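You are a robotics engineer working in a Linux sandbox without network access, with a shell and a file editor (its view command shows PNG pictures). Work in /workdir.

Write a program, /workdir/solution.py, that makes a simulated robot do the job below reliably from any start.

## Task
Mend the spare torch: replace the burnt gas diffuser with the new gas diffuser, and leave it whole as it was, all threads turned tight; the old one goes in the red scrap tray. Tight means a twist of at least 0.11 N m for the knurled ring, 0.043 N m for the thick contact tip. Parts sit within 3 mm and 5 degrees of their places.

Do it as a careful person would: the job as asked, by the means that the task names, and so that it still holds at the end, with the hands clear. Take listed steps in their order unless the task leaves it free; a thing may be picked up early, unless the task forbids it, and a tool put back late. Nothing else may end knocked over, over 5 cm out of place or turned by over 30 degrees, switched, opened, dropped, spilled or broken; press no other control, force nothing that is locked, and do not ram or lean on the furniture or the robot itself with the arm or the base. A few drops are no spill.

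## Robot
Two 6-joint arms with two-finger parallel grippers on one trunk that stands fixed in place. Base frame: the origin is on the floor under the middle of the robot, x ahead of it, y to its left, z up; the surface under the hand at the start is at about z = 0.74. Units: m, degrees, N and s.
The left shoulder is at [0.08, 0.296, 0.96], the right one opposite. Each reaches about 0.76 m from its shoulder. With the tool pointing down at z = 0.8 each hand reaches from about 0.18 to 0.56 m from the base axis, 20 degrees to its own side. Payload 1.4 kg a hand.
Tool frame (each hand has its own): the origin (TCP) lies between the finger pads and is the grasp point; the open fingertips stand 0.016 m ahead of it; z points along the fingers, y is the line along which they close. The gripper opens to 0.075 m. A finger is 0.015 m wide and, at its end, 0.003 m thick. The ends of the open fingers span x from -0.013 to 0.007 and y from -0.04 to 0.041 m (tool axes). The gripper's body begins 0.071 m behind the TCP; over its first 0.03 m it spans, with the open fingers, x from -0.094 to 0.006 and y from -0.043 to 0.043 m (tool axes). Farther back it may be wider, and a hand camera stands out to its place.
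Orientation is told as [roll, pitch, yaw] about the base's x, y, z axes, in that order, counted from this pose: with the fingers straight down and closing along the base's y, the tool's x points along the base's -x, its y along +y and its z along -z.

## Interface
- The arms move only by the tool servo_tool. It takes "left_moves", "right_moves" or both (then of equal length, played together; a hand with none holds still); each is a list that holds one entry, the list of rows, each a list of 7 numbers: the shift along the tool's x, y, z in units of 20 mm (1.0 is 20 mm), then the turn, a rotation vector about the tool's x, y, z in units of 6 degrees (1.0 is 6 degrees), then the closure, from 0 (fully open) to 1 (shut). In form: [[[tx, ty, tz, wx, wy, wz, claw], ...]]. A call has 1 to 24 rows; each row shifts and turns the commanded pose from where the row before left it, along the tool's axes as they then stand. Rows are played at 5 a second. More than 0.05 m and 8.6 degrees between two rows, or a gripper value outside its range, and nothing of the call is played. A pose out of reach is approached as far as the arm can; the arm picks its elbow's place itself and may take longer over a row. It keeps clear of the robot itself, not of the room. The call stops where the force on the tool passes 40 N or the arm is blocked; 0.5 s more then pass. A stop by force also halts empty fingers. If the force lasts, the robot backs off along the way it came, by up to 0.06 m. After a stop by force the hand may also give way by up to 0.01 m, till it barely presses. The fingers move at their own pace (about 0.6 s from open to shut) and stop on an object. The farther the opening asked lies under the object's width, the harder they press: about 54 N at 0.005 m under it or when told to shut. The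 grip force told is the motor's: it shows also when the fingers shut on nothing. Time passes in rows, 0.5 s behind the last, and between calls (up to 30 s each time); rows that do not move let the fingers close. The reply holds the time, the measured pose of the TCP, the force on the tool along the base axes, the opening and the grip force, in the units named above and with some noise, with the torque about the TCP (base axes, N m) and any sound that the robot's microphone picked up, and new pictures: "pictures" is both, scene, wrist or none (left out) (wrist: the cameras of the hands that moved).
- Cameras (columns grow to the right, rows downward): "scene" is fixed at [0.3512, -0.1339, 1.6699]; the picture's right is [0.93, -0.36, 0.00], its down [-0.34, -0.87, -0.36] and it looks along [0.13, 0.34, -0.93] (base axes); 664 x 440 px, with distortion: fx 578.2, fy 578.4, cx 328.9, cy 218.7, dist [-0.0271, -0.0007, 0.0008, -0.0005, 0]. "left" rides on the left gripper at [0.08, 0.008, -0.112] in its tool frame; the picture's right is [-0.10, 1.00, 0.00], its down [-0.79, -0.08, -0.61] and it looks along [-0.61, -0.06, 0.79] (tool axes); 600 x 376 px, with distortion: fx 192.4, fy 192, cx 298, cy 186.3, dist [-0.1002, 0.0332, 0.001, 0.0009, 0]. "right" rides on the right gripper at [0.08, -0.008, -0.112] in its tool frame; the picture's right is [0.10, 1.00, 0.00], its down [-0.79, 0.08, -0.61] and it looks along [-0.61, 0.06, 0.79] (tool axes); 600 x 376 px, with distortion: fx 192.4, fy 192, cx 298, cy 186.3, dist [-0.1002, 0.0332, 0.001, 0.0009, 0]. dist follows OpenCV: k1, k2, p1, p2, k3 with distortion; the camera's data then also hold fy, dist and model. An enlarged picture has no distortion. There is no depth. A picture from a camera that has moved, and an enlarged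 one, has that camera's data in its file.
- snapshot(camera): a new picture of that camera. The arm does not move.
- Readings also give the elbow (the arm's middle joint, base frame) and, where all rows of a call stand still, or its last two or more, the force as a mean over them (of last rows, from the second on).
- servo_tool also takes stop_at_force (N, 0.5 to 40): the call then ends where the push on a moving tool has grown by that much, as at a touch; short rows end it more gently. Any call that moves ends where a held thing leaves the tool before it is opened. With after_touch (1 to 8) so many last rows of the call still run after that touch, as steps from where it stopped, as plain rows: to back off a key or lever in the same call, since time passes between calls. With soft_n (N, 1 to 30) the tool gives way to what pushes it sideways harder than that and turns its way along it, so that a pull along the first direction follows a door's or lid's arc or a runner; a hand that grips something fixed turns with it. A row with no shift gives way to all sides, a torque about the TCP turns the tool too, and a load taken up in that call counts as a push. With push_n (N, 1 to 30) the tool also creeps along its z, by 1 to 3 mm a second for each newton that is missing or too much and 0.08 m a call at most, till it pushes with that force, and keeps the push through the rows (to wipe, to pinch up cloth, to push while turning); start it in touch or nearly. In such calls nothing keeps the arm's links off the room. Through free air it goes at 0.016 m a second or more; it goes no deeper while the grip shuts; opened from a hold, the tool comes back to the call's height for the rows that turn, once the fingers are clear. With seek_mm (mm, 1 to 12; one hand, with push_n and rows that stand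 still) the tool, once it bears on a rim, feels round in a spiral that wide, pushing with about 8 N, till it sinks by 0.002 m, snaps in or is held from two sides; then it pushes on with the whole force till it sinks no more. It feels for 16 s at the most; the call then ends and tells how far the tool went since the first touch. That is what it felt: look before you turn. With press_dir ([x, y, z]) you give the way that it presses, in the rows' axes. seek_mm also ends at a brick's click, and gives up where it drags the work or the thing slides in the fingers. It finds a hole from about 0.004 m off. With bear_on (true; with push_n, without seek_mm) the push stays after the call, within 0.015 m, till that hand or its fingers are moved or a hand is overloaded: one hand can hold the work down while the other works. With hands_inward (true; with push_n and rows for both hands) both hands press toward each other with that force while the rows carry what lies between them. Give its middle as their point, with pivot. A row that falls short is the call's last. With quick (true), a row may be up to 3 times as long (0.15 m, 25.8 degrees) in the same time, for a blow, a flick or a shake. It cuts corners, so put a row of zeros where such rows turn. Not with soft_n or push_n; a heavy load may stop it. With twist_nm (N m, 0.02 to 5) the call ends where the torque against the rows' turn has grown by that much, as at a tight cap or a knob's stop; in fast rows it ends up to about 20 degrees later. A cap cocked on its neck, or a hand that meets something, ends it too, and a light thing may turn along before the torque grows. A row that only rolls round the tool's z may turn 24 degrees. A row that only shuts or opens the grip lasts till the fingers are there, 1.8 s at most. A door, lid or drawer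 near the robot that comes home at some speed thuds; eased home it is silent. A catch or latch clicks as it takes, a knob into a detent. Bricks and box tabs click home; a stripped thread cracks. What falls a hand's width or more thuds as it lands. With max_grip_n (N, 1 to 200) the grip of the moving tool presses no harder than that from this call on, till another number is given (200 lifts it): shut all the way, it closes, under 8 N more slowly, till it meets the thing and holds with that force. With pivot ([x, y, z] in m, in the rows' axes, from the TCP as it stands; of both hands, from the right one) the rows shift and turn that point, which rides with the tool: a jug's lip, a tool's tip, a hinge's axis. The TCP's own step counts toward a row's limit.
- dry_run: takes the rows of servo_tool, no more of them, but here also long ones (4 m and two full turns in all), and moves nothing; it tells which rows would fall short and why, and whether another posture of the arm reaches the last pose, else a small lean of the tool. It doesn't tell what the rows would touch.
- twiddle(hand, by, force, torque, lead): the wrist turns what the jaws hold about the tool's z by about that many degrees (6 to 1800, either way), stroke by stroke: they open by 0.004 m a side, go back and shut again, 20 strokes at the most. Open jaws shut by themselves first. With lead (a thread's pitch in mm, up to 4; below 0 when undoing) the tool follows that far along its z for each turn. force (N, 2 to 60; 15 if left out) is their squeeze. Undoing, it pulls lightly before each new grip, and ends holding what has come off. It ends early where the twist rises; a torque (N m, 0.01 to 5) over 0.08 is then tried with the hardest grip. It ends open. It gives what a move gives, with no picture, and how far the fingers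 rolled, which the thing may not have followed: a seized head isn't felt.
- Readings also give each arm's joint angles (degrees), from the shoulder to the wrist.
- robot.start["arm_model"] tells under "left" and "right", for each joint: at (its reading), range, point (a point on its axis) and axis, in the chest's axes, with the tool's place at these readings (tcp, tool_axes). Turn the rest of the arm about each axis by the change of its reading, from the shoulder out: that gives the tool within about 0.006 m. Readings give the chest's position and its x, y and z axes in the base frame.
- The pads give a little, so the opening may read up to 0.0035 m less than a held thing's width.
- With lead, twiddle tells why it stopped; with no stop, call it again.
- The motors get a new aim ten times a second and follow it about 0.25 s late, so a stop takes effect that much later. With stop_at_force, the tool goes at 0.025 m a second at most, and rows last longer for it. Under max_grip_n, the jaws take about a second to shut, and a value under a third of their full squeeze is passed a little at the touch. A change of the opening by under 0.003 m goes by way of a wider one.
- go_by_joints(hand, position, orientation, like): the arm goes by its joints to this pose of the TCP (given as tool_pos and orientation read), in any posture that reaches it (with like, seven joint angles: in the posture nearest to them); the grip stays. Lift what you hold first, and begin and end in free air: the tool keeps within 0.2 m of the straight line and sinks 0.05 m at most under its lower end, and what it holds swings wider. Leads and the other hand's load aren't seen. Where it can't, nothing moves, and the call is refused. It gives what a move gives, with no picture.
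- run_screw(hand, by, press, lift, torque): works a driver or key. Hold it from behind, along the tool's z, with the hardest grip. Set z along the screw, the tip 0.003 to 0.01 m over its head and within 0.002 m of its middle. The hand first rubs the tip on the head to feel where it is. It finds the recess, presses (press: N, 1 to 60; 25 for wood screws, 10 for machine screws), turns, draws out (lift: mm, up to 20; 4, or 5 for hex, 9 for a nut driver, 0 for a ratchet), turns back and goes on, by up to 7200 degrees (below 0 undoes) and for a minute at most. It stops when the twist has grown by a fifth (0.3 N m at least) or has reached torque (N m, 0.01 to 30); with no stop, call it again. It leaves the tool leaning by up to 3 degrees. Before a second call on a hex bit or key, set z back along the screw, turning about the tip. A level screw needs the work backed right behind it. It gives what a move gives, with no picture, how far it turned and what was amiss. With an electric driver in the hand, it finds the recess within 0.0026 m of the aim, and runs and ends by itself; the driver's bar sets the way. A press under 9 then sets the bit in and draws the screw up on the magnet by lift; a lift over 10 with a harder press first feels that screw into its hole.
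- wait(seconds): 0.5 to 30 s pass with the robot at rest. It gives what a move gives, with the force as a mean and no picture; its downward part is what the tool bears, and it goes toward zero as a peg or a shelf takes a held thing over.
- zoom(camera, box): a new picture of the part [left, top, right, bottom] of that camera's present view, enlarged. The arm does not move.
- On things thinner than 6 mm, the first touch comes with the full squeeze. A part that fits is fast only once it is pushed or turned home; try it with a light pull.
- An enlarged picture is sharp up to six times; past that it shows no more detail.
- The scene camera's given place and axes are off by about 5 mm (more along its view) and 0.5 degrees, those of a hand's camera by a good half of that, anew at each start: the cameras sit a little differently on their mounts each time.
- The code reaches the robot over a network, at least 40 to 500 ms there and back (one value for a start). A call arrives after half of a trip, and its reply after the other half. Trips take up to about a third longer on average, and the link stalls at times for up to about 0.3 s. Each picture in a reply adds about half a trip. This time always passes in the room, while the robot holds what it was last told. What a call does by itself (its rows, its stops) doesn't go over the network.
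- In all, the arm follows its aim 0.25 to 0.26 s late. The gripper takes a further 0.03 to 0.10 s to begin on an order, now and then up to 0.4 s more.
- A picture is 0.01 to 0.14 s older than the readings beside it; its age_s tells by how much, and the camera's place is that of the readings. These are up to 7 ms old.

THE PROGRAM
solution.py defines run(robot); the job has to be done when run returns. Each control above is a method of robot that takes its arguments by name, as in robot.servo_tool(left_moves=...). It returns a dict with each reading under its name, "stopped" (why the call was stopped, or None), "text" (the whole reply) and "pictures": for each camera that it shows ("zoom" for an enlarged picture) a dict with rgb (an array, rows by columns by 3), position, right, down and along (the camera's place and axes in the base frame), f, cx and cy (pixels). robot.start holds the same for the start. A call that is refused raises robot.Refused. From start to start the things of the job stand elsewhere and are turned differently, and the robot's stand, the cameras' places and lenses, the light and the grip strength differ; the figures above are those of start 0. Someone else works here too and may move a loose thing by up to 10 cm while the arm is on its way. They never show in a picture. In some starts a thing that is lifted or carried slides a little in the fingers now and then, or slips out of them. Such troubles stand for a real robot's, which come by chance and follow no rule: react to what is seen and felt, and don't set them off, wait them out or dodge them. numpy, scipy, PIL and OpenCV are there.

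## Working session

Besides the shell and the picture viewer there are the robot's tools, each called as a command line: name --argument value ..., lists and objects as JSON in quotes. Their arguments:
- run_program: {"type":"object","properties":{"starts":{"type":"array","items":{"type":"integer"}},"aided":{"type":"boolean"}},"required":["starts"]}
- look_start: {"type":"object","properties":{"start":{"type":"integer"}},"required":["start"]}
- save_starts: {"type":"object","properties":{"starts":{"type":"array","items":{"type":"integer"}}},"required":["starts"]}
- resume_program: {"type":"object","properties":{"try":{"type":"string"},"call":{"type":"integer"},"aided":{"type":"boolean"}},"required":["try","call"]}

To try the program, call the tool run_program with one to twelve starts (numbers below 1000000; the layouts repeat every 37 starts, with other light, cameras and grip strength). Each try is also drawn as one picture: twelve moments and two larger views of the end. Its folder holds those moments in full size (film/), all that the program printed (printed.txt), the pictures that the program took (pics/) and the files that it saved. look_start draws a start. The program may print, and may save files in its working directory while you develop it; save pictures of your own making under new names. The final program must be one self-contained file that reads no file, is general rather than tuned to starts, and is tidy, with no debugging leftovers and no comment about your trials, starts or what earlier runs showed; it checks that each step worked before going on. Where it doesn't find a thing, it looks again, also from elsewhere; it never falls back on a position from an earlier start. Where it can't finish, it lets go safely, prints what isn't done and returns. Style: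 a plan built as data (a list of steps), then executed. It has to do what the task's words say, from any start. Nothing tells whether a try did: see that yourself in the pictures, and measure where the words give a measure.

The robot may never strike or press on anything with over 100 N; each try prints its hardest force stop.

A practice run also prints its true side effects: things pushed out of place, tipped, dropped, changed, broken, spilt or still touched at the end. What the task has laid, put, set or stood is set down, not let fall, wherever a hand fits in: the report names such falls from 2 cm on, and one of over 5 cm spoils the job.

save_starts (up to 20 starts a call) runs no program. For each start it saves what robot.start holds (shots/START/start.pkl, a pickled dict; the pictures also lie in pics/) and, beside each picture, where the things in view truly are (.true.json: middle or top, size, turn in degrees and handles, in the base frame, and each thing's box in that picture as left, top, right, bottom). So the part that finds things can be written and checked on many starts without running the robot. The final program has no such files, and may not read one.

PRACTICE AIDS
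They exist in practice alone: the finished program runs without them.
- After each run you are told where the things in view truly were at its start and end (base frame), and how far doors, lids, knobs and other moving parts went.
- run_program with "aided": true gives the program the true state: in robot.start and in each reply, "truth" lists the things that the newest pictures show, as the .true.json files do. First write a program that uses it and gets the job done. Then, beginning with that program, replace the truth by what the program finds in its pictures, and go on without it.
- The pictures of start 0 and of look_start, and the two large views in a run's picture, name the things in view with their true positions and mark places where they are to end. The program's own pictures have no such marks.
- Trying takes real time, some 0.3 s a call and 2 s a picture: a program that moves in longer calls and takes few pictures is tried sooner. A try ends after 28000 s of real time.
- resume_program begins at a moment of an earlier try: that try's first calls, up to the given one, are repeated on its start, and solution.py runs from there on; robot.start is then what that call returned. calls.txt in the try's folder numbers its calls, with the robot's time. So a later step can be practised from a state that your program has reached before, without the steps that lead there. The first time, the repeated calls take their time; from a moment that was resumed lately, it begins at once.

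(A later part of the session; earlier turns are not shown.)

```bash
cd /workdir && cat src/d_arm.py src/dev.py
```

```text
# ---------------------------------------------------------------- the arm

JOINTS = [0, 1, 3, 4, 5, 6]
SHOULDER, ELBOW, WRIST, ROLL = 1, 2, 3, 5
FULL_OPENING = 0.075

# The hand frame sits between the fingertips, with z pointing at the wrist's pitch joint. Upright,
# the hand can spin a part about z while the stiff-running shoulder and elbow stand still.
HAND = frame(rotation([0, 180 + 9.9, 0]), [0.001, 0, 0.016])

GIVE = np.array([0.34, 0.06, 0.03, 0.05, 0.14, 0.07])   # share of a lag that the gears add to it
DRAG = np.array([0.55, 1.6, 0.8, 1.1, 1.0, 0.85])       # usual lag by friction
LEAN = np.array([0.0, -0.25, -0.2, 0.0, 0.0, 0.0])      # usual lag by weight
DELAY = np.array([0.03, 0.03, 0.03, 0.08, 0.14, 0.2])   # seconds that a joint trails its aim
JUMP = np.array([0.35, 0.55, 0.55, 0.9, 0.7, 0.6])      # a joint that breaks loose goes this far
SCATTER = np.array([0.1, 0.16, 0.2, 0.1, 0.08, 0.15])   # and stops at least this far off

# The errors of the arm's readings: joint offsets, sag, passing joint errors, the twist of the
# bench frame, and the plate's x, y and yaw on the board.
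OFFSET, SAG, PASSING, BENCH, PLATE_AT = slice(0, 6), slice(6, 12), slice(12, 18), slice(18, 24), slice(24, 27)
ERROR_MEAN = np.r_[np.zeros(6), 0, 1.5, 0, 4, 10, 0, np.zeros(6), 0, 0, 0.005, 0, -1, 0, np.zeros(3)]
ERROR_SIZE = np.r_[0.7, 1, 1, 2, 2, 4, 0.01, 1.5, 1.5, 3, 3, 0.5, 0.06, 0.04, 0.04, 0.1, 0.1, 0.1,
                   0.012, 0.012, 0.005, 0.4, 0.6, 0.7, 0.002, 0.002, 1]

WIDE = (70 / 600, 0.0, 530 / 600, 288 / 376)
FINGERTIPS = (215 / 600, 120 / 376, 385 / 600, 226 / 376)


def read_tool(reply, side):
    roll, pitch, yaw = reply[side + "_orientation"]
    return pose(reply[side + "_tool_pos"], yaw, pitch, roll) @ np.diag([-1.0, 1, -1, 1])


class Chain:
    """An arm's nominal kinematics in the base frame."""

    def __init__(self, start, side):
        model = start["arm_model"][side]
        self.home, self.limits, self.points, self.axes = (
            np.array(model[key], float)[JOINTS] for key in ("at", "range", "point", "axis"))
        self.chest = frame(np.array(start["chest axes"]).T, start["chest position"])
        u, _, vt = np.linalg.svd(np.array(model["tool_axes"]).T)
        self.tip = frame(u @ vt, model["tcp"])

    def forward(self, joints):
        """The tool's pose, and each joint's axis and a point on it."""
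        at, axes, points = self.chest, [], []
        for axis, point, by in zip(self.axes, self.points, joints - self.home):
            axes.append(at[:3, :3] @ axis)
            points.append(carry(at, point))
            turn = rotation(axis * by)
            at = at @ frame(turn, point - turn @ point)
        return at @ self.tip, np.array(axes), np.array(points)

    def levers(self, joints, point=(0, 0, 0)):
        """The twist of a point of the tool for one degree of each joint."""
        tool, axes, points = self.forward(joints)
        return np.c_[np.radians(np.cross(axes, carry(tool, point) - points)), axes].T

    def joints_for(self, tool, joints):
        for _ in range(8):
            lever = self.levers(joints) * [[300]] * np.array([[1]] * 3 + [[1 / 300]] * 3)
            miss = gap(self.forward(joints)[0], tool) * [300, 300, 300, 1, 1, 1]
            joints = joints + np.linalg.solve(lever.T @ lever + 1e-5 * np.eye(6), lever.T @ miss).clip(-20, 20)
        return joints


class Friction:
    """Learns how far each joint comes to rest behind its aim, by angle and direction."""

    def __init__(self):
        self.stops = [[] for _ in JOINTS]

    def note(self, joint, angle, direction, lag):
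        surprise = np.clip(lag - LEAN[joint] - direction * DRAG[joint], -1.5, 1.5)
        self.stops[joint] = self.stops[joint][-79:] + [(angle, direction, surprise)]

    def lag(self, joints, directions):
        """Expected lags for rows of joint angles; direction 0 is the middle of the dead band."""
        joints, directions = np.atleast_2d(joints), np.atleast_2d(directions)
        lags = LEAN + directions * DRAG
        for j, stops in enumerate(self.stops):
            if stops:
                angle, direction, surprise = np.array(stops).T

                def kinship(a, d):
                    near = np.exp(-((a[:, None] - angle) / 4) ** 2 / 2)
                    return 0.04 + 0.04 * near + d[:, None] * direction * (0.06 + 0.01 * near)

                noise = np.diag(0.004 + 0.001 * np.arange(len(stops))[::-1])
                lags[:, j] += kinship(joints[:, j], directions[:, j]) @ np.linalg.solve(
                    kinship(angle, direction) + noise, surprise)
        return np.where(directions, lags, lags.clip(LEAN - 0.4, LEAN + 0.4))


class Arm(Camera):
    """One soft arm, steered by its joints and placed by what its camera sees of the board."""

    def __init__(self, robot, side):
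        super().__init__(robot, side)
        self.chain, self.friction = Chain(robot.start, side), Friction()
        self.limits = self.chain.limits + [[3, -3], [3, -3], [20, -3], [2, -2], [3, -3], [4, -4]]
        self.errors, self.doubt = ERROR_MEAN.copy(), np.diag(ERROR_SIZE ** 2)
        self.told_mount = self.mount = inverse(read_tool(robot.start, side)) @ self.lens.told
        self.aim = self.joints = self.last_seen = self.chain.home
        self.base, self.reply, self.claw = np.eye(4), robot.start, 0.0
        self.calibrated = self.sees_plate = False

    # -- where the hand is

    def tool_at(self, joints, errors=None):
        errors = self.errors if errors is None else errors
        weight = -np.degrees(self.chain.levers(joints, (-0.03, 0, -0.12))[2])
        true = joints + errors[OFFSET] + errors[SAG] * weight + errors[PASSING]
        return nudged(np.eye(4), errors[BENCH]) @ self.base @ self.chain.forward(true)[0]

    def hand_at(self, joints):
        return self.tool_at(joints) @ HAND

    def levers(self, joints):
        lever = self.chain.levers(joints, HAND[:3, 3])
        return np.vstack([self.base[:3, :3] @ lever[:3], self.base[:3, :3] @ lever[3:]])

    @property
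    def hand(self):
        return self.hand_at(self.joints)

    @property
    def eye(self):
        return self.tool_at(self.joints) @ self.mount

    @property
    def shoulder(self):
        return carry(self.base @ self.chain.chest, self.chain.points[0])

    @property
    def opening(self):
        return self.reply[self.name + "_gripper_width"]

    @property
    def plate(self):
        return self.errors[PLATE_AT]

    def heading(self, place):
        """The yaw that points from the shoulder at a place; there the wrist's roll is centred."""
        x, y = (place - self.shoulder)[:2]
        return np.degrees(np.arctan2(y, x)) + self.errors[ROLL]

    def solve(self, goal, joints=None, free=range(6)):
        """Joint angles for a pose of the hand, and how far they miss it (mm and degrees together)."""
        joints, free = np.array(self.joints if joints is None else joints), list(free)
        scale = np.array([1e3, 1e3, 1e3, 0.5, 0.5, 0.5])
        for _ in range(30):
            miss = gap(self.hand_at(joints), goal) * scale
            lever = self.levers(joints)[:, free] * scale[:, None]
            before = joints.copy()
            step = np.linalg.solve(lever.T @ lever + 1e-3 * np.eye(len(free)), lever.T @ miss)
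            joints[free] += step / max(1, abs(step).max() / 20)
            joints = joints.clip(*self.limits.T)
            if abs(joints - before).max() < 0.01:
                break
        return joints, np.linalg.norm(gap(self.hand_at(joints), goal) * scale)

    # -- talking to the robot

    def hear(self, reply):
        """Takes in a reply: the joints are a blend of their own readings and the tool's."""
        self.reply = reply
        read = np.array(reply[self.name + "_joint angles"])[JOINTS]
        scale = np.array([1e4, 1e4, 1e4, 30, 30, 30])
        lever = self.chain.levers(read) * scale[:, None]
        miss = gap(self.chain.forward(read)[0], read_tool(reply, self.name)) * scale
        read = read + np.linalg.solve(lever.T @ lever + 900 * np.eye(6), lever.T @ miss)
        self.joints = read - GIVE * np.clip(self.aim - read, -1.2 * DRAG, 1.2 * DRAG)

    def jump(self, tool):
        """Sends the tool to a pose in the base frame, which also makes its aim known exactly."""
        yaw, pitch, roll = angles(tool @ np.diag([-1.0, 1, -1, 1]))
        reply = self.robot.go_by_joints(hand=self.name, position=tool[:3, 3].tolist(),
                                        orientation=[float(roll), float(pitch), float(yaw)],
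                                        like=self.reply[self.name + "_joint angles"])
        self.aim = self.chain.joints_for(tool, np.array(reply[self.name + "_joint angles"])[JOINTS])
        self.hear(reply)

    def slack(self):
        """The middle of each joint's dead band: aimed there, the hand pushes on nothing."""
        return self.joints + self.friction.lag(self.joints, np.zeros(6))[0]

    def reset_aim(self):
        self.jump(self.chain.forward(self.slack())[0])

    def play(self, aims, **options):
        """Plays a list of aims for the joints, five a second."""
        aims = [aim for a, b in zip([self.aim, *aims], aims) for aim in np.linspace(a, b, int(abs(b - a).sum() / 24) + 2)[1:]]
        rows, at = [], self.chain.forward(self.aim)[0]
        for aim in aims:
            goal = self.chain.forward(aim)[0]
            twist = gap(np.eye(4), inverse(at) @ goal)
            rows.append([*twist[:3] / 0.02, *twist[3:] / 6, self.claw])
            at = goal
        for first in range(0, len(rows), 24):
            part = np.array(rows[first:first + 24]).round(9)
            quick = np.linalg.norm(part[:, :3], axis=1).max() > 2.45 or np.linalg.norm(part[:, 3:6], axis=1).max() > 1.4
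            reply = self.robot.servo_tool(**{self.name + "_moves": [part.tolist()]}, **options,
                                          **({"quick": True} if quick else {}))
            self.aim = np.array(aims[first + len(part) - 1])
            self.hear(reply)
            if reply["stopped"] or "out of reach" in reply["text"]:
                short = abs(self.aim - self.joints).max() > 5
                self.reset_aim()
                if reply["stopped"] or short:
                    raise Trouble("a move ended early (%s)" % (reply["stopped"] or "out of reach"))

    def open(self, width):
        self.claw = 1 - width / FULL_OPENING
        self.play([self.aim])

    def shut(self, force):
        self.claw = 1.0
        self.play([self.aim] * 3, max_grip_n=force)

    # -- moving

    def rest(self):
        self.play([self.slack()])

    def follow(self, path, free=True, hold=2, extra=0.0):
        """Leads the joints along a path, with each aim set ahead by what friction and delay will take."""
        path = np.array(path)
        steps = np.diff(np.vstack([self.joints, path]), axis=0)
        directions, way, turned_at = np.zeros_like(path), np.zeros(6), self.joints.copy()
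        for k, joints in enumerate(path):
            ahead = path[min(k + 1, len(path) - 1)]
            onward = np.where((ahead - joints) * steps[k] > 0, ahead, joints)
            way = np.where(abs(onward - turned_at) > 0.35 * JUMP, np.sign(onward - turned_at), way)
            turned_at = np.where((joints - turned_at) * way > 0, joints, turned_at)
            directions[k] = way
        times = 0.2 * np.arange(len(path))
        early = np.transpose([np.interp(times + delay, times, joint) for delay, joint in zip(DELAY, path.T)])
        aims = early + self.friction.lag(path, directions) + extra
        self.play([*aims, *[aims[-1]] * hold])
        last_run = (steps * np.cumprod((directions == way)[::-1], axis=0)[::-1]).sum(0)
        for j in np.flatnonzero(free & (way * last_run > 0.9 * JUMP)):
            self.friction.note(j, self.joints[j], way[j], self.aim[j] - self.joints[j])

    def line(self, goal, joints=None, stride=0.02, swing=8.0, free=range(6)):
        """A path of joint angles that takes the hand straight to a pose, and its worst miss."""
        joints = self.joints if joints is None else joints
        start, end = (np.r_[at[:3, 3], angles(at)] for at in (self.hand_at(joints), goal))
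        length = max(np.linalg.norm((end - start)[:3]) / stride, np.linalg.norm((end - start)[3:]) / swing)
        pace = np.r_[0.5, np.ones(int(length)), 0.5, 0.2] if length > 0.5 else np.ones(2)
        path, worst = [], 0.0
        for share in np.cumsum(pace) / pace.sum():
            values = start + share * (end - start)
            joints, miss = self.solve(pose(values[:3], *values[3:]), joints, free)
            path.append(joints)
            worst = max(worst, miss)
        return path, worst

    def move(self, *goals, stride=0.02, swing=8.0, free=True):
        path = []
        for goal in goals:
            leg, miss = self.line(goal, path[-1] if path else None, stride, swing)
            if miss > 4:
                raise Trouble("a place is out of the %s arm's reach" % self.name)
            path += leg
        self.follow(path, free)

    def settle(self, goal, within=(0.6, 0.6, 0.8), tilt=1.0, point=(0, 0, 0), slant=(0, 0), tries=6):
        """Brings a point of the hand to where the goal pose has it, within so many mm along x, y, z.

        Joints stick and then jump, but stop at a repeatable lag. So only the few that are needed
        move, and one that has little to go first backs off. `slant` is how far the goal lies aside
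        for each unit of height above it. Returns whether it got there."""
        spot = frame(origin=point)
        scale = np.diag(1 / np.r_[np.multiply(within, MM), tilt, tilt, 3.0])
        scale[:2, 2] = -np.diag(scale)[:2] * slant
        scatter = SCATTER
        for attempt in range(tries + 1):
            miss = scale @ gap(self.hand @ spot, goal @ spot)
            if abs(miss).max() < 1 or attempt == tries:
                return abs(miss).max() < 1
            lever = self.levers(self.joints)
            lever[:3] += np.radians(np.cross(lever[3:].T, self.hand[:3, :3] @ point)).T
            lever = scale @ lever
            choices = []
            for used in itertools.product((0, 1), repeat=6):
                part = lever * used
                step = np.linalg.solve(part.T @ part + 0.02 * np.eye(6), part.T @ miss)
                left = miss - lever @ step
                cost = (left ** 2 + left ** 4).sum() + 0.2 * ((part * scatter) ** 2).sum() + 0.03 * sum(used)
                choices.append((cost + 100 * (abs(left).max() > 0.9), step))
            step = min(choices, key=lambda choice: choice[0])[1]
            short = (abs(step) > 1e-6) & (abs(step) < JUMP)
            away = np.where(np.isin(range(6), (SHOULDER, ELBOW)), np.sign(lever[2]), -np.sign(step))
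            back = self.joints + short * (away * 1.2 * JUMP + step * (away * step > 0))
            end = self.joints + step
            to_go = np.linspace(1, 0, int(abs(step).max()) + 4)[1:, None] ** 2
            self.follow([back] * (4 * short.any()) + list(end + to_go * (back - end)))
            self.note("settle", miss, step, self.joints - end)  # dev
            if abs(self.joints - end).max() > 3.5:
                raise Trouble("something is in the %s hand's way" % self.name)
            scatter = np.maximum(scatter, 0.7 * abs(self.joints - end))
            scale *= 0.96

    # -- looking

    def find_mount(self):
        self.mount = fit_fingers(self.picture(FINGERTIPS), self.told_mount, self.opening)

    def expect(self, plate):
        """Takes another camera's word for the plate's place, and allows for a board that has shifted."""
        self.errors[PLATE_AT] = plate
        self.doubt[PLATE_AT, :] = self.doubt[:, PLATE_AT] = 0
        self.doubt[PLATE_AT, PLATE_AT] = np.diag(ERROR_SIZE[PLATE_AT]) ** 2
        self.doubt[BENCH, BENCH] += np.diag([0.002, 0.002, 0, 0, 0, 0.5]) ** 2

    def locate(self):
        """Looks at the board and corrects the errors of the readings, as a Kalman filter does."""
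        keep = np.ones(len(self.errors))
        keep[PASSING] = 0.8 * np.exp(-abs(self.joints - self.last_seen).sum() / 40)
        self.errors = self.errors * keep
        self.doubt = self.doubt * np.outer(keep, keep) + np.diag((1 - keep ** 2) * ERROR_SIZE ** 2)
        self.doubt[PLATE_AT, PLATE_AT] += np.diag([0.00015, 0.00015, 0.15]) ** 2
        self.last_seen = self.joints
        view = self.picture(WIDE)
        camera = view.pose
        effect = slopes(lambda e: np.r_[gap(camera, self.tool_at(self.joints, e) @ self.mount), e[PLATE_AT]],
                        self.errors)
        spread = effect @ self.doubt @ effect.T
        sizes, ways = np.linalg.eigh(spread[3:6, 3:6])
        vague = np.sqrt(sizes[-1])
        starts = [np.zeros(3)] if vague < 1.5 else [
            ways @ (np.sqrt(sizes) * k) for k in itertools.product((-1, 0, 1), (-1, 0, 1), (-2, -1, 0, 1, 2))]
        fits = []
        for start in starts:
            view.pose = camera
            values = spread[:, 3:6] @ np.linalg.solve(spread[3:6, 3:6], start)
            fits.append(fit_outline(view, self.plate, spread, (20, 12, 6, 3, 2)[0 if vague > 0.5 else 2:], values))
        view.pose = camera
        values, covariance, counts = fit_outline(view, self.plate, spread, (3, 2), max(fits, key=lambda f: f[2].sum())[0])
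        self.note("locate", counts, values * np.r_[[1e3] * 3, 1, 1, 1, 1e3, 1e3, 1], self.plate * [1e3, 1e3, 1])  # dev
        self.sees_plate = counts[1] > 22
        if not self.calibrated and counts.sum() < 45:
            raise Trouble("the board's edges do not show in the hand's camera")
        if counts.sum() < 20:
            view.pose = camera
            return view
        gain = self.doubt @ effect.T @ np.linalg.inv(spread)
        self.errors = self.errors + gain @ values
        self.doubt = self.doubt - gain @ (spread - covariance) @ gain.T
        for _ in range(2):
            left = gap(self.tool_at(self.joints) @ self.mount, view.pose)
            self.errors = self.errors + gain @ np.r_[left, 0, 0, 0]
        return view


# ---- dev harness
import pickle, traceback, time
np.set_printoptions(precision=2, suppress=True, linewidth=220)
DBG = open('dbg.txt', 'w')
class Log:
    def __init__(s, robot):
        s.r = robot; s.start = robot.start; s.Refused = robot.Refused; s.log = [('start', {}, s.strip(robot.start))]; s.t = 0; s.npic = 0
    def strip(s, r):
        d = dict(r); d['pictures'] = {c: {k: v for k, v in p.items() if k != 'rgb'} for c, p in r.get('pictures', {}).items()}; return d
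    def __getattr__(s, n):
        f = getattr(s.r, n)
        def g(**k):
            r = f(**k); s.log.append((n, k, s.strip(r))); s.t = r.get('time_s', s.t); s.npic += len(r.get('pictures', {}))
            odd = [l for l in r['text'].split('\n') if not l.startswith(('left_', 'right_', 'chest', 'time_s', 'left joints allow', 'right joints allow', 'taken', 'stops so far')) and 'times; it has' not in l]
            if odd or r['stopped']: note('!!', n, r['stopped'], odd)
            return r
        return g
LOG = None; VIEWS = []
def fmt(a):
    if isinstance(a, (float, np.floating)): return '%.3g' % a if abs(a) < 100 else '%.0f' % a
    return ' '.join(str(a).split()).replace('[ ', '[')
def note(*a): print('#%d p%d %.0fs' % (len(LOG.log) - 1, LOG.npic, LOG.t), *map(fmt, a), file=DBG, flush=True)
Camera.note = staticmethod(note)
_pic = Camera.picture
def _picture(self, box):
    v = _pic(self, box); VIEWS.append((LOG.npic, v, dict(side=self.name, mount=self.mount, joints=self.joints, aim=self.aim, opening=self.opening, plate=self.plate.copy(), guess=v.pose.copy(), grip=self.grip) if self.name != 'scene' else {}))
    if len(VIEWS) > 6 and VIEWS[-7][2]: VIEWS[-7][1].rgb = None
    return v
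Camera.picture = _picture
def wr(arm):
    r=arm.reply;s=arm.name;return np.array(r.get(s+'_mean force',r[s+'_contact_force'])).round(1),r[s+'_ft_torque'][2],r[s+'_gripper_width']*1e3,r[s+'_finger_force']
Arm.tell = lambda self, *a: note(*a, show(self.hand), 'foot', self.foot * 1e3, *wr(self))
def show(at): return np.r_[at[:3, 3] * 1e3, angles(at)].round(1)
class _P(pickle.Pickler):
    def persistent_id(s, o):
        if isinstance(o, Log): return 'robot'
        if isinstance(o, np.ndarray) and o.size > 1e5: return 'cls:None' if o is not s.keep else 'jpg:' + cv2.imencode('.jpg', np.uint8(o), [1, 92])[1].tobytes().hex()
        if isinstance(o, Part): return 'cls:' + [k for k, v in globals().items() if v is o][0]
        if isinstance(o, type) and globals().get(o.__name__) is o: return 'cls:' + o.__name__
        if callable(o) and getattr(o, '__globals__', None) is globals() and not hasattr(o, '__self__'): return 'cls:' + o.__qualname__
class _U(pickle.Unpickler):
    def persistent_load(s, i): return LOG if i == 'robot' else np.float32(cv2.imdecode(np.frombuffer(bytes.fromhex(i[4:]), np.uint8), 1)) if i[:3] == 'jpg' else eval(i[4:])
def checkpoint(name, state):
    with open('ck_%s.pkl' % name, 'wb') as f: p = _P(f); p.keep = state[0].overview and state[0].overview.first_view.rgb; p.dump(state)
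    note('CHECKPOINT', name, 'call', getattr(LOG.r, '_n', None))
def restore(blob):
    import io, base64, zlib
    return _U(io.BytesIO(zlib.decompress(base64.b64decode(blob)))).load()
def harness(main):
    def run(robot):
        global LOG
        LOG = Log(robot)
        try: main(LOG)
        except Exception as e: print(traceback.format_exc(), file=DBG); print('EXC', repr(e))
        finally:
            pickle.dump(LOG.log, open('log.pkl', 'wb')); pickle.dump([(n, v.pose, d) for n, v, d in VIEWS], open('views.pkl', 'wb')); note('cpu', time.process_time()); DBG.flush()
    return run
```

```bash
cd /workdir && cat src/b_view.py src/c_parts.py
```

```text
# ---------------------------------------------------------------- pictures

class View:
    """A picture with its camera: `told` is the pose that came with it, `pose` that on the bench."""

    def __init__(self, picture):
        self.rgb = np.asarray(picture["rgb"], np.float32)
        self.size = np.array(self.rgb.shape[1::-1])
        self.focal = np.array([picture["f"], picture.get("fy", picture["f"])])
        self.centre = np.array([picture["cx"], picture["cy"]])
        self.dist = np.array(picture.get("dist", np.zeros(5)), float)
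        u, _, vt = np.linalg.svd(np.array([picture[k] for k in ("right", "down", "along")]).T)
        self.told = frame(u @ vt, picture["position"])
        self.pose = self.told

    def project(self, points, camera=None):
        seen = carry(inverse(self.pose if camera is None else camera), points)
        x, y = np.moveaxis(np.clip(seen[..., :2] / np.maximum(seen[..., 2:], 1e-4), -4, 4), -1, 0)
        k1, k2, p1, p2, k3 = self.dist
        r = x * x + y * y
        gain = 1 + r * (k1 + r * (k2 + r * k3))
        return np.stack([x * gain + 2 * p1 * x * y + p2 * (r + 2 * x * x),
                         y * gain + p1 * (r + 2 * y * y) + 2 * p2 * x * y], -1) * self.focal + self.centre

    def shows(self, pixels, margin=3):
        return ((pixels >= margin) & (pixels <= self.size - 1 - margin)).all(-1)

    def sample(self, pixels, image=None):
        grid = np.asarray(pixels, np.float32)
        return cv2.remap(self.rgb if image is None else image, grid[..., 0], grid[..., 1],
                         cv2.INTER_LINEAR, borderMode=cv2.BORDER_REPLICATE)

    def colours(self, grid):
        """The colours of a grid of points; black where they are out of view."""
        pixels = self.project(grid)
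        return self.sample(pixels) * self.shows(pixels)[..., None]

    def normals(self, points, along, across):
        """Pixels of edge points, and the edges' normals there, on the side of `across`."""
        pixels = self.project(points)
        normal = unit((self.project(points + 1e-4 * along) - pixels)[:, ::-1] * [-1, 1])
        side = ((self.project(points + 1e-4 * across) - pixels) * normal).sum(1)
        return pixels, normal * np.where(side < 0, -1, 1)[:, None]

    def profiles(self, pixels, normal, reach):
        """Colours along the normals in steps of half a pixel: offsets, colours, whether in view."""
        offsets = np.arange(-reach, reach + 0.01, 0.5)
        line = pixels[:, None] + offsets[:, None] * normal[:, None]
        aside = (normal[:, ::-1] * [-1, 1])[:, None]
        return offsets, sum(self.sample(line + k * aside) for k in (-1, 0, 1)) / 3, self.shows(line)


def level_grid(area, height, cell):
    xs, ys = (np.arange(low, high + cell / 2, cell) for low, high in (area[:2], area[2:]))
    return np.stack(np.meshgrid(xs, ys, [height], indexing="ij"), -1)[:, :, 0]


def hue(colours):
    """Log ratios red to green and green to blue, which shadows hardly change."""
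    return -np.diff(np.log(np.maximum(colours, 0) + 8), axis=-1)


def likeness(colours, wanted):
    """How near colours come to a hue, from 0 to 1."""
    return np.exp(-(((hue(colours) - wanted) / [0.17, 0.2]) ** 2).sum(-1) / 2)


def best_peaks(offsets, slope, score):
    """Per profile, the offset of the best-scoring peak of the slope, and its score."""
    peak = (slope >= np.roll(slope, 1, 1)) & (slope > np.roll(slope, -1, 1))
    score = np.where(peak, score, 0)
    k = score.argmax(1).clip(1, len(offsets) - 2)
    a, b, c = (slope[np.arange(len(k)), k + d] for d in (-1, 0, 1))
    return offsets[k] + np.clip(0.25 * (a - c) / np.minimum(a - 2 * b + c, -1e-6), -0.5, 0.5), score.max(1)


def fit_edges(pixels_of, values, spread, found, normal, weight, scale):
    """Robust fit of model edges to found ones, under a prior of zero mean and covariance `spread`.

    Returns the values, their covariance and the misses in pixels."""
    prior = np.linalg.inv(spread)
    for soften in (2.0, 1.4, 1.0, 1.0):
        miss = ((found - pixels_of(values)) * normal).sum(1)
        lever = slopes(lambda v: (pixels_of(v) * normal).sum(1), values)
        trust = weight / (1 + (miss / (scale * soften)) ** 2) ** 2
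        covariance = np.linalg.inv(lever.T @ (lever * trust[:, None]) + prior)
        values = values + covariance @ (lever.T @ (trust * miss) - prior @ values)
    return values, covariance, ((found - pixels_of(values)) * normal).sum(1)


# ---------------------------------------------------------------- the board and the torch's plate

BOARD = (-0.052, 0.188, -0.31, 0.31)
PLATE = (-0.0445, 0.0647, -0.0697, 0.0697)
HOLE = np.array([-0.0173, 0.1356, 0.012])
PLATE_TOP = 0.0118
HOLE_BOTTOM = 0.004
TABLE = -0.01
BEVEL = 0.0008
WOOD, RED, GREY, BLUE = (0.15, 0.32), (0.72, 0.03), (0.02, 0.02), (-0.16, -0.15)


def inside(area, points):
    x, y = points[..., 0], points[..., 1]
    return (area[0] < x) & (x < area[1]) & (area[2] < y) & (y < area[3])


def floor_under(points):
    floor = np.array(points, float)
    in_hole = np.linalg.norm((floor - HOLE)[..., :2], axis=-1) < 0.005
    floor[..., 2] = np.select([in_hole, inside(PLATE, floor), inside(BOARD, floor)], [HOLE_BOTTOM, PLATE_TOP, 0], TABLE)
    return floor


def outline(eye):
    """Points on the edges of board and plate, with the way to the wood, and what each one is."""
    rows = []
    for on_plate, (x0, x1, y0, y1), counts in ((0, BOARD, (80, 30)), (1, PLATE, (36, 28))):
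        sides = (((x0, y0), (x0, y1), (-1, 0), counts[0]), ((x1, y0), (x1, y1), (1, 0), counts[0]),
                 ((x0, y0), (x1, y0), (0, -1), counts[1]), ((x0, y1), (x1, y1), (0, 1), counts[1]))
        for start, end, outward, count in sides:
            faces_eye = np.dot(outward, eye[:2] - start) > 0
            z = on_plate * (0.0006 if faces_eye else PLATE_TOP) - BEVEL
            to_wood = np.multiply(outward, 1 if on_plate else -1)
            rows += [(*xy, z, *to_wood, 0, on_plate, faces_eye) for xy in np.linspace(start, end, count + 2)[1:-1]]
    rows = np.array(rows)
    return rows[:, :3], rows[:, 3:6], rows[:, 6] > 0, rows[:, 7] > 0


def wood_hue(view):
    """Hue of the board in this picture."""
    colours = view.colours(level_grid(BOARD, 0.0, 0.01))
    colours = colours[likeness(colours, WOOD) > 0.4]
    if len(colours) < 20:
        return WOOD
    return np.median(hue(colours[colours[:, 1] >= np.median(colours[:, 1])]), 0)


def fit_outline(view, plate, spread, reaches, values=np.zeros(9)):
    """Fits camera and plate to the edges of the wood; sets view.pose.

    The nine values are a twist of the camera and a change of the plate's x, y and yaw.
    Returns them, their covariance and how many edge points fit on the board and on the plate."""
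    camera = view.pose
    for reach in reaches:
        view.pose = nudged(camera, values)
        wood = wood_hue(view)
        model, to_wood, on_plate, faces_eye = outline(view.pose[:3, 3])

        def points_of(v):
            x, y, yaw = plate + v[6:]
            return np.where(on_plate[:, None], carry(pose([x, y, 0], yaw), model), model)

        pixels, normal = view.normals(points_of(values), np.cross(to_wood, UP), to_wood)
        offsets, colours, shown = view.profiles(pixels, normal, reach + 4)
        slope = 2 * ndimage.gaussian_filter1d(colours[..., 0], 1.4, axis=1, order=1)
        colours = ndimage.uniform_filter1d(colours, 3, axis=1)
        like_wood = likeness(colours, wood)
        drop = np.roll(colours[..., 0], 4, 1) / (np.roll(colours[..., 0], -4, 1) + 1)
        ends = np.where((faces_eye & ~on_plate)[:, None], drop < 0.75,
                        (np.roll(like_wood, 6, 1) < 0.4) | ((drop < 0.55) & ~faces_eye[:, None]))
        good = shown & ends & (np.roll(like_wood, -6, 1) > 0.5) & (slope > 3) & (abs(offsets) <= reach)
        offset, score = best_peaks(offsets, slope, good * np.minimum(slope, 15) / (1 + 2 * (offsets / reach) ** 2))
        weight = (score > 0) * np.where(faces_eye & on_plate, 0.05, 1.0)
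        values, covariance, miss = fit_edges(lambda v: view.project(points_of(v), nudged(camera, v)), values, spread,
                                             pixels + offset[:, None] * normal, normal, weight, max(0.6, reach / 4))
    view.pose = nudged(camera, values)
    return values, covariance, np.bincount(on_plate[(score > 0) & (abs(miss) < 0.7)], minlength=2)


# ---------------------------------------------------------------- the fingers

FINGER = MM * np.array([(6.22, 12.23, -23.5), (5.79, 7.71, -11.59), (5.77, 3.05, 14.96), (6.47, 1.91, 15.12),
                        (4.99, 0.11, 15.8), (-5.26, 0.11, 15.68), (-18.88, 0.1, 0.61)])


def fit_fingers(view, mount, opening):
    """The camera's true pose in the tool frame, from the fingers' outline against the wood."""
    model = np.vstack([np.c_[np.linspace(a, b, n + 2)[1:-1], np.tile(unit(b - a), (n, 1))]
                       for a, b, n in zip(FINGER, FINGER[1:], (6, 10, 1, 2, 6, 8))])
    points = np.vstack([(model[:, :3] + [0, opening / 2, 0]) * [1, side, 1] for side in (-1, 1)])
    along = np.vstack([model[:, 3:] * [1, side, 1] * side for side in (-1, 1)])
    spread = np.diag([0.005] * 3 + [0.25] * 3) ** 2

    def edges(values):
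        view.pose = nudged(mount, values)
        return view.normals(points, along, np.cross(points - view.pose[:3, 3], along))

    def contrast(values):
        pixels, normal = edges(values)
        inner, outer = view.sample(np.array([pixels - 4 * normal, pixels + 4 * normal]))[..., 0]
        return np.log((outer + 8) / (inner + 8)).clip(-1, 1).sum()

    steps = np.arange(-0.010, 0.0101, 0.0008)
    values = max((np.r_[mount[:3, :3] @ shift, 0, 0, 0]
                  for shift in itertools.product(steps, steps, (-0.008, -0.004, 0, 0.004, 0.008))), key=contrast)
    for reach in (10, 5, 3):
        pixels, normal = edges(values)
        offsets, colours, shown = view.profiles(pixels, normal, reach)
        slope = 2 * ndimage.gaussian_filter1d(colours[..., 0], 1.5, axis=1, order=1)
        offset, score = best_peaks(offsets, slope, slope * shown * (slope > 8))
        values, _, miss = fit_edges(lambda v: view.project(points, nudged(mount, v)), values, spread,
                                    pixels + offset[:, None] * normal, normal, 2.0 * (score > 0), reach / 2.5)
    if ((score > 0) & (abs(miss) < 1.2)).sum() < 34:
        raise Trouble("the fingers do not show clearly in the hand's camera")
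    return nudged(mount, values)



# ---------------------------------------------------------------- round parts

class Part:
    """A round part of the torch, with lengths given in mm.

    section: radius and height of its corners; tint: its hue; seat: the height of its foot on the torch;
    hold, width, force: how high above its foot, how wide and how hard it is gripped;
    ledges: the heights where it can catch on its way down the stem, each with the play there;
    turns, twist: the length of its thread and the torque (N m) to which it is tightened."""

    def __init__(self, name, section, tint, seat, hold, width, force, ledges=((91, 0.7),), turns=0, twist=0.0):
        self.name, self.tint, self.force, self.turns, self.twist = name, tint, force, turns, twist
        self.profile, self.ledges = MM * np.array(section), MM * np.array(ledges)
        self.seat, self.hold, self.width = MM * seat, MM * hold, MM * width
        self.radius, self.height = self.profile.max(0)


STEM_TOP = 0.091
PITCH = 0.001
SLEEVE = [(6.1, 0), (10.1, 0), (10.35, 0.4), (10.35, 21.7), (6.1, 22), (5.4, 21.2), (5.4, 1.4), (6.1, 0)]
NOZZLE = Part("nozzle", [(12.5, 0), (14.3, 0), (14.3, 18), (14, 56), (11, 86), (9, 86), (12.5, 0)],
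              tint=(0.47, 0.3), seat=38, hold=30, width=28, force=40,
              ledges=[(121, 2.5), (87, 1.5), (75, 1.0), (53, 0.7)])
TIP = Part("contact tip", [(0, 0), (1.4, 0), (3, 3), (3, 8), (6, 8.2), (6, 29), (3.4, 37.6), (0.6, 38), (0, 38)],
           tint=(0.55, 0.3), seat=83, hold=13, width=12, force=30, turns=4, twist=0.085)
RING = Part("knurled ring", [(5.9, 0), (8.7, 0), (9.1, 0.6), (9.1, 11), (8.5, 12), (6.2, 12), (5.5, 11.1), (5.5, 1.4),
                             (5.9, 0)], tint=(0.2, 0.5), seat=75, hold=4.5, width=17.5, force=42, turns=3, twist=0.165)
BURNT = Part("burnt diffuser", SLEEVE, tint=(0.22, 0.12), seat=53, hold=6, width=20.7, force=22)
NEW = Part("new diffuser", SLEEVE, tint=(0.02, 0.03), seat=53, hold=6, width=20.7, force=22)


def solid_edges(profile, eye, spacing=0.0012):
    """The visible rims and outline of a body turned from a profile of (radius, height) pairs.

    Returns points and the edges' directions there."""
    bearing, far = np.arctan2(eye[1], eye[0]), np.hypot(*eye[:2])
    points, along = [], []
    for (r0, z0), (r1, z1) in zip(profile, profile[1:]):
        turns = bearing + np.linspace(0, 2 * np.pi, int(2 * np.pi * r0 / spacing), endpoint=False)
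        points += [(r0 * np.cos(a), r0 * np.sin(a), z0) for a in turns]
        along += [(-np.sin(a), np.cos(a), 0) for a in turns]
        touch = (r0 + (r1 - r0) * (eye[2] - z0) / (z1 - z0)) / far if z1 - z0 > 2 * spacing else 1
        for a in bearing + np.array([-1, 1]) * np.arccos(touch) if abs(touch) < 1 else ():
            ends = np.array([(r * np.cos(a), r * np.sin(a), z) for r, z in ((r0, z0), (r1, z1))])
            line = np.linspace(*ends, int((z1 - z0) / spacing) + 1)[1:-1]
            points += list(line)
            along += [unit(ends[1] - ends[0])] * len(line)
    points, along = np.array(points), np.array(along)
    seen = ~pierces(profile, points, unit(eye - points))
    return points[seen], along[seen]


def pierces(profile, points, ways):
    """Whether rays from points run through the body."""
    cell, low = 0.0001, profile[:, 1].min() - 0.001
    section = np.zeros((int(np.ptp(profile[:, 1]) / cell) + 20, int(profile[:, 0].max() / cell) + 10), np.uint8)
    section = cv2.erode(cv2.fillPoly(section, [np.int32(np.round((profile - [0, low]) / cell))], 1), np.ones((3, 3)))
    rays = points[:, None] + ways[:, None] * np.geomspace(0.0008, 0.1, 50)[:, None]
    rows = np.round((rays[..., 2] - low) / cell).astype(int).clip(0, len(section) - 1)
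    columns = np.round(np.hypot(rays[..., 0], rays[..., 1]) / cell).astype(int).clip(0, section.shape[1] - 1)
    return section[rows, columns].any(1)


def twists(x=(0,), y=(0,), z=(0,), pitch=(0,), yaw=(0,)):
    """All combinations of some shifts and turns."""
    return np.array(list(itertools.product(x, y, z, (0,), pitch, yaw)), float)


def span(reach, step):
    return step * np.arange(-(reach // step), reach // step + 1)


def shown_edges(view, profile, at):
    """The edges of a round part that face a camera: points in the part's frame, pixels and normals."""
    eye = view.pose[:3, 3]
    model, along = solid_edges(profile, carry(inverse(at), eye))
    points, along = carry(at, model), along @ at[:3, :3].T
    return (model, *view.normals(points, along, np.cross(points - eye, along)))


def likeliest(view, profile, guess, starts, blur=1.0, mask=None):
    """The one of some twists of a guess that lays a part's edges on the strongest ones, after their strength.

    With a mask, edges count only as far as the mask fills them."""
    tones = np.sqrt(cv2.GaussianBlur(view.rgb, (0, 0), blur) + 4)
    model, _, normal = shown_edges(view, profile, guess)
    strengths = []
    for some in np.array_split(starts, len(starts) // 1000 + 1):
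        turns = Rotation.from_rotvec(np.radians(some[:, 3:])).as_matrix() @ guess[:3, :3]
        pixels = view.project(model @ turns.transpose(0, 2, 1) + (guess[:3, 3] + some[:, :3])[:, None])
        step = view.sample(pixels + 2 * blur * normal, tones) - view.sample(pixels - 2 * blur * normal, tones)
        strength = np.tanh(np.linalg.norm(step, axis=-1) / 1.5).mean(1)
        strengths += list(strength if mask is None else strength * filling(view, pixels, mask) ** 2)
    return max(strengths), starts[np.argmax(strengths)]


def filling(view, outlines, mask):
    """The mean of a mask just within each of some outlines."""
    inner = 0.82 * outlines + 0.18 * outlines.mean(1, keepdims=True)
    return (view.sample(inner, mask) * view.shows(inner)).mean(1)


def colour_mask(view, part):
    """How far each pixel goes with a part's hue rather than with that of board, tray, plate or table."""
    own, *others = (likeness(cv2.blur(view.rgb, (3, 3)), tint) for tint in (part.tint, WOOD, RED, GREY, BLUE))
    return np.float32(np.minimum(own / (np.max(others, 0) + 0.01), 1))


def fit_solid(view, profile, guess, sizes, starts):
    """Fits a round part to the edges in a picture, beginning at the likeliest of some twists of a guess.

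    `sizes` tells how large the twist may be. Returns the share of the edges that fit, and the pose."""
    values, spread = likeliest(view, profile, guess, starts)[1], np.diag(sizes) ** 2
    for reach in (8, 4, 3):
        model, pixels, normal = shown_edges(view, profile, nudged(guess, values))
        offsets, colours, shown = view.profiles(pixels, normal, reach + 3)
        slope = 2 * np.linalg.norm(ndimage.gaussian_filter1d(np.sqrt(colours + 4), 2.0, axis=1, order=1), axis=-1)
        good = shown & (slope > 0.12) & (abs(offsets) <= reach)
        offset, score = best_peaks(offsets, slope, good * np.tanh(slope / 0.6) / (1 + 2 * (offsets / reach) ** 2))
        values, _, miss = fit_edges(lambda v: view.project(carry(nudged(guess, v), model)), values, spread,
                                    pixels + offset[:, None] * normal, normal, 0.3 * score, max(1.2, reach / 3))
    return np.mean((score > 0) & (abs(miss) < 1.5)), nudged(guess, values)


def fit_standing(view, part, place, reach, rise=0.0001):
    starts = twists(span(reach, 0.0007), span(reach, 0.0007), span(2 * rise, 0.0007))
    return fit_solid(view, part.profile, frame(origin=place), [reach, reach, rise, 0.1, 0.1, 0.01], starts)


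def fits_lying(view, part, place, reach):
    """The likeliest fits, by edges and colour, of a part that lies with its middle within `reach` of a place."""
    profile, step = part.profile - [0, part.height / 2], max(part.height / 30, 0.0009)
    blur = 0.6 * step * view.focal[0] / np.linalg.norm(view.pose[:3, 3] - place)
    starts, mask, rough = twists(span(reach, step), span(reach, step)), colour_mask(view, part), []
    for yaw, propped in itertools.product(range(0, 360, 10), (0, 0.01)):
        guess = pose(place + (part.radius + propped) * UP, yaw, 90)
        strength, twist = likeliest(view, profile, guess, starts, blur, mask)
        rough.append((strength, nudged(guess, twist)))
    starts = twists(span(1.4 * step, step / 3), span(1.4 * step, step / 3), yaw=span(6, 1.5))
    for _, guess in sorted(rough, key=lambda found: -found[0])[:16]:
        share, middle = fit_solid(view, profile, guess, [0.005, 0.005, 0.005, 8, 8, 8], starts)
        yield share * filling(view, shown_edges(view, profile, middle)[1][None], mask)[0], middle


def mistaken(view, part, middle):
    """Whether what shows around a point is the other diffuser."""
    across = span(0.61 * part.radius, 0.3 * part.radius)
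    colours = view.sample(view.project(middle + twists(across, across)[None, :, :3]))
    return part is (BURNT if np.median(colours, (0, 1)).min() > 72 else NEW)


# ---------------------------------------------------------------- cameras

Block = namedtuple("Block", "x y half_x half_y top yaw", defaults=[0.0])

WORK_AREA = (-0.27, 0.2, -0.4, 0.4)
TABLE_AREA = (-0.3, 0.23, -0.48, 0.62)


def peaks(grid, score, apart, count):
    """The points of a grid where a score is highest, so many cells apart."""
    rows, columns = np.nonzero((score == ndimage.maximum_filter(score, 2 * apart + 1)) & (score > 0))
    order = np.argsort(-score[rows, columns])[:count]
    return grid[rows[order], columns[order]]


def find_tray(view):
    """The red tray as a block, if the picture shows it."""
    grid = level_grid(WORK_AREA, 0.016, 0.002)
    red = ndimage.binary_opening(likeness(view.colours(grid), RED) > 0.4, np.ones((3, 3)))
    for middle in peaks(grid, ndimage.gaussian_filter(red * 1.0, 18) - 0.25, 20, 1):
        points = grid[red & (np.linalg.norm(grid - middle, axis=-1) < 0.085)]
        (x, y), size, yaw = cv2.minAreaRect(np.float32(points[:, :2] / MM))
        if 70 < min(size) and max(size) < 140:
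            return Block(x * MM, y * MM, *np.where(np.equal(size, max(size)), 0.056, 0.046), 0.028, yaw)
    return None


def holds_scrap(view, tray):
    """Whether something of a diffuser's size hides the tray's red floor."""
    x, y = tray.half_x - 0.009, tray.half_y - 0.009
    colours = view.colours(carry(pose([tray.x, tray.y, 0], tray.yaw), level_grid((-x, x, -y, y), 0.016, 0.001)))
    redness = colours[..., 0] - colours[..., 1]
    return ndimage.binary_opening((redness < 0.45 * np.median(redness)) & colours.any(-1), np.ones((5, 5))).sum() > 120


def likely_places(view, part, area, heights, before=None):
    """Where a part's colour, at some heights, stands out from what is around it or from an earlier view."""
    floor, scores = floor_under(level_grid(area, 0.0, 0.0015)), []
    for height in heights:
        colours = view.colours(floor + height * UP)
        if before is None:
            paleness = np.uint8(colours.min(-1))
            odd = (paleness * 1.0 - cv2.medianBlur(paleness, 61)) * (1 - inside(PLATE, floor) / 2 if part is NEW else -1)
        else:
            odd = abs(colours - before.colours(floor + height * UP)).max(-1)
        score = np.maximum(odd - 15, 0) * likeness(colours, part.tint) * colours.any(-1)
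        scores.append(ndimage.gaussian_filter(score, part.radius / 0.002))
    return list(peaks(floor, np.prod(scores, 0) - 1, 12, 5))


class Camera:
    """One of the robot's cameras; `eye` is its pose on the bench."""

    eye = np.eye(4)

    def __init__(self, robot, name):
        self.robot, self.name, self.gains = robot, name, np.ones(3, np.float32)
        self.lens = View(robot.start["pictures"][name])

    def picture(self, box):
        """An enlarged picture of a part of the view, given in shares of it."""
        box = (np.reshape(box, (2, 2)) * self.lens.size).ravel()
        view = View(self.robot.zoom(camera=self.name, box=[int(round(v)) for v in box])["pictures"]["zoom"])
        view.pose, view.rgb = self.eye, view.rgb * self.gains
        return view

    def balance(self, view, wood):
        """Takes the colour cast out of a view and all later ones, going by the hue that the wood has in it."""
        red, blue = np.subtract(WOOD, wood)
        change = np.exp([red, 0, -blue], dtype=np.float32)
        self.gains, view.rgb = self.gains * change, view.rgb * change

    def picture_of(self, points):
        pixels = self.lens.project(points, self.eye).reshape(-1, 2) / self.lens.size
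        half = np.clip(np.ptp(pixels, axis=0).max() / 2, 1 / 12, 0.5)
        middle = np.clip((pixels.min(0) + pixels.max(0)) / 2, half, 1 - half)
        return self.picture(np.r_[middle - half, middle + half])

    def closeup(self, point, size):
        return self.picture_of(point + size * np.vstack([np.eye(3), -np.eye(3)]))

    def sees_on_stem(self, part, seat):
        """Whether a part is on the torch's stem, be it a little high or askew."""
        view = self.closeup(seat + UP * part.height / 2, part.height / 2 + 0.015)
        share, at = fit_standing(view, part, seat, 0.0025, 0.002)
        filled = filling(view, shown_edges(view, part.profile, at)[1][None], colour_mask(view, part))[0]
        self.note("on_stem", self.name, part.name, at[:3, 3] * 1e3, share, filled)  # dev
        return share * filled > 0.32

    def spot(self, part, place, reach, rise=0.0001):
        """Where a standing part's foot is, if it shows within `reach` of a place and `rise` of its height."""
        view = self.closeup(place + UP * part.height / 2, part.height / 2 + 0.012 + reach)
        share, at = fit_standing(view, part, place, reach, rise)
        self.note("spot", self.name, part.name, place * 1e3, np.r_[at[:3, 3] * 1e3, angles(at)[1:]], share)  # dev
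        return at[:3, 3] if share > 0.42 and not mistaken(view, part, at[:3, 3] + UP * part.height / 2) else None

    def make_out(self, part, place):
        """The pose of a part's middle, if it stands or lies near a place."""
        view = self.closeup(place + UP * part.height / 3, 0.8 * part.height + 0.016)
        share, foot = fit_standing(view, part, place, part.radius + 0.004)
        share, at = best([(share, shifted(foot, UP * part.height / 2)),
                          *fits_lying(view, part, place, part.height / 2 + 0.003)])
        self.note("make_out", self.name, part.name, place * 1e3, at[:3, 3] * 1e3, at[:3, 2], share)  # dev
        return at if share > 0.52 and not mistaken(view, part, at[:3, 3]) else None


def match(view, outer, weights, area, yaws, wood=WOOD):
    """How well a pattern of weights over an outer area can meet the wood in a view, and at which level pose."""
    model = level_grid(outer, 0.0, 0.004)
    pattern, matches = np.float32(weights(model)), []
    for yaw in yaws:
        grid = carry(pose([0, 0, 0], yaw), level_grid(area, 0.0, 0.004))
        fit = cv2.matchTemplate(np.float32(likeness(view.colours(grid), wood)), pattern, cv2.TM_CCOEFF)
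        peak = np.unravel_index(fit.argmax(), fit.shape)
        matches.append((fit[peak] / (pattern.var() * pattern.size), pose(grid[peak], yaw) @ pose(-model[0, 0])))
    return best(matches)


class Overview(Camera):
    """The fixed camera, which finds the board and with it the bench frame."""

    def __init__(self, robot):
        super().__init__(robot, "scene")
        level = pose([0, 0, 0.74 - TABLE])
        view = self.picture((0, 0, 1, 1))
        view.pose = inverse(level) @ view.told
        matches = [(*match(view, np.add(BOARD, (-0.03, 0.03) * 2), lambda at: inside(BOARD, at) & ~inside(PLATE, at),
                           (0.05, 1.0, -0.9, 0.9), range(-40, 41, 2), wood), wood)
                   for wood in WOOD + np.outer((-0.26, -0.13, 0, 0.13), (1, 0.7))]
        fit, board, wood = best(matches)
        if fit < 0.35:
            raise Trouble("the board is not to be seen")
        self.bench = level @ board
        view.pose = inverse(self.bench) @ view.told
        self.balance(view, wood)
        self.balance(view, wood_hue(view))
        values, _, counts = fit_outline(view, np.zeros(3), np.diag([0.01] * 3 + [0.7] * 3 + [0.002, 0.002, 1]) ** 2, (6, 3, 2))
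        self.note("overview", fit, self.bench[:3, 3], angles(self.bench), counts, values)  # dev
        self.eye = view.pose
        self.first_view = self.whole_view()

    def whole_view(self):
        return self.picture_of(level_grid(WORK_AREA, 0.0, 0.01))

    def find_plate(self, view):
        """The x, y and yaw of the torch's plate on the board."""
        _, at = match(view, np.add(PLATE, (-0.012, 0.012) * 2), lambda at: ~inside(PLATE, at),
                      (-0.12, 0.18, -0.19, 0.19), range(-45, 46, 3))
        plate = np.r_[at[:2, 3], angles(at)[0]]
        values, _, counts = fit_outline(view, plate, np.diag([0.003] * 3 + [0.1] * 3 + [0.006, 0.006, 3]) ** 2, (9, 5, 3, 2))
        self.note("plate", plate * [1e3, 1e3, 1], (plate + values[6:]) * [1e3, 1e3, 1], counts)  # dev
        self.eye = view.pose
        return plate + values[6:]
```

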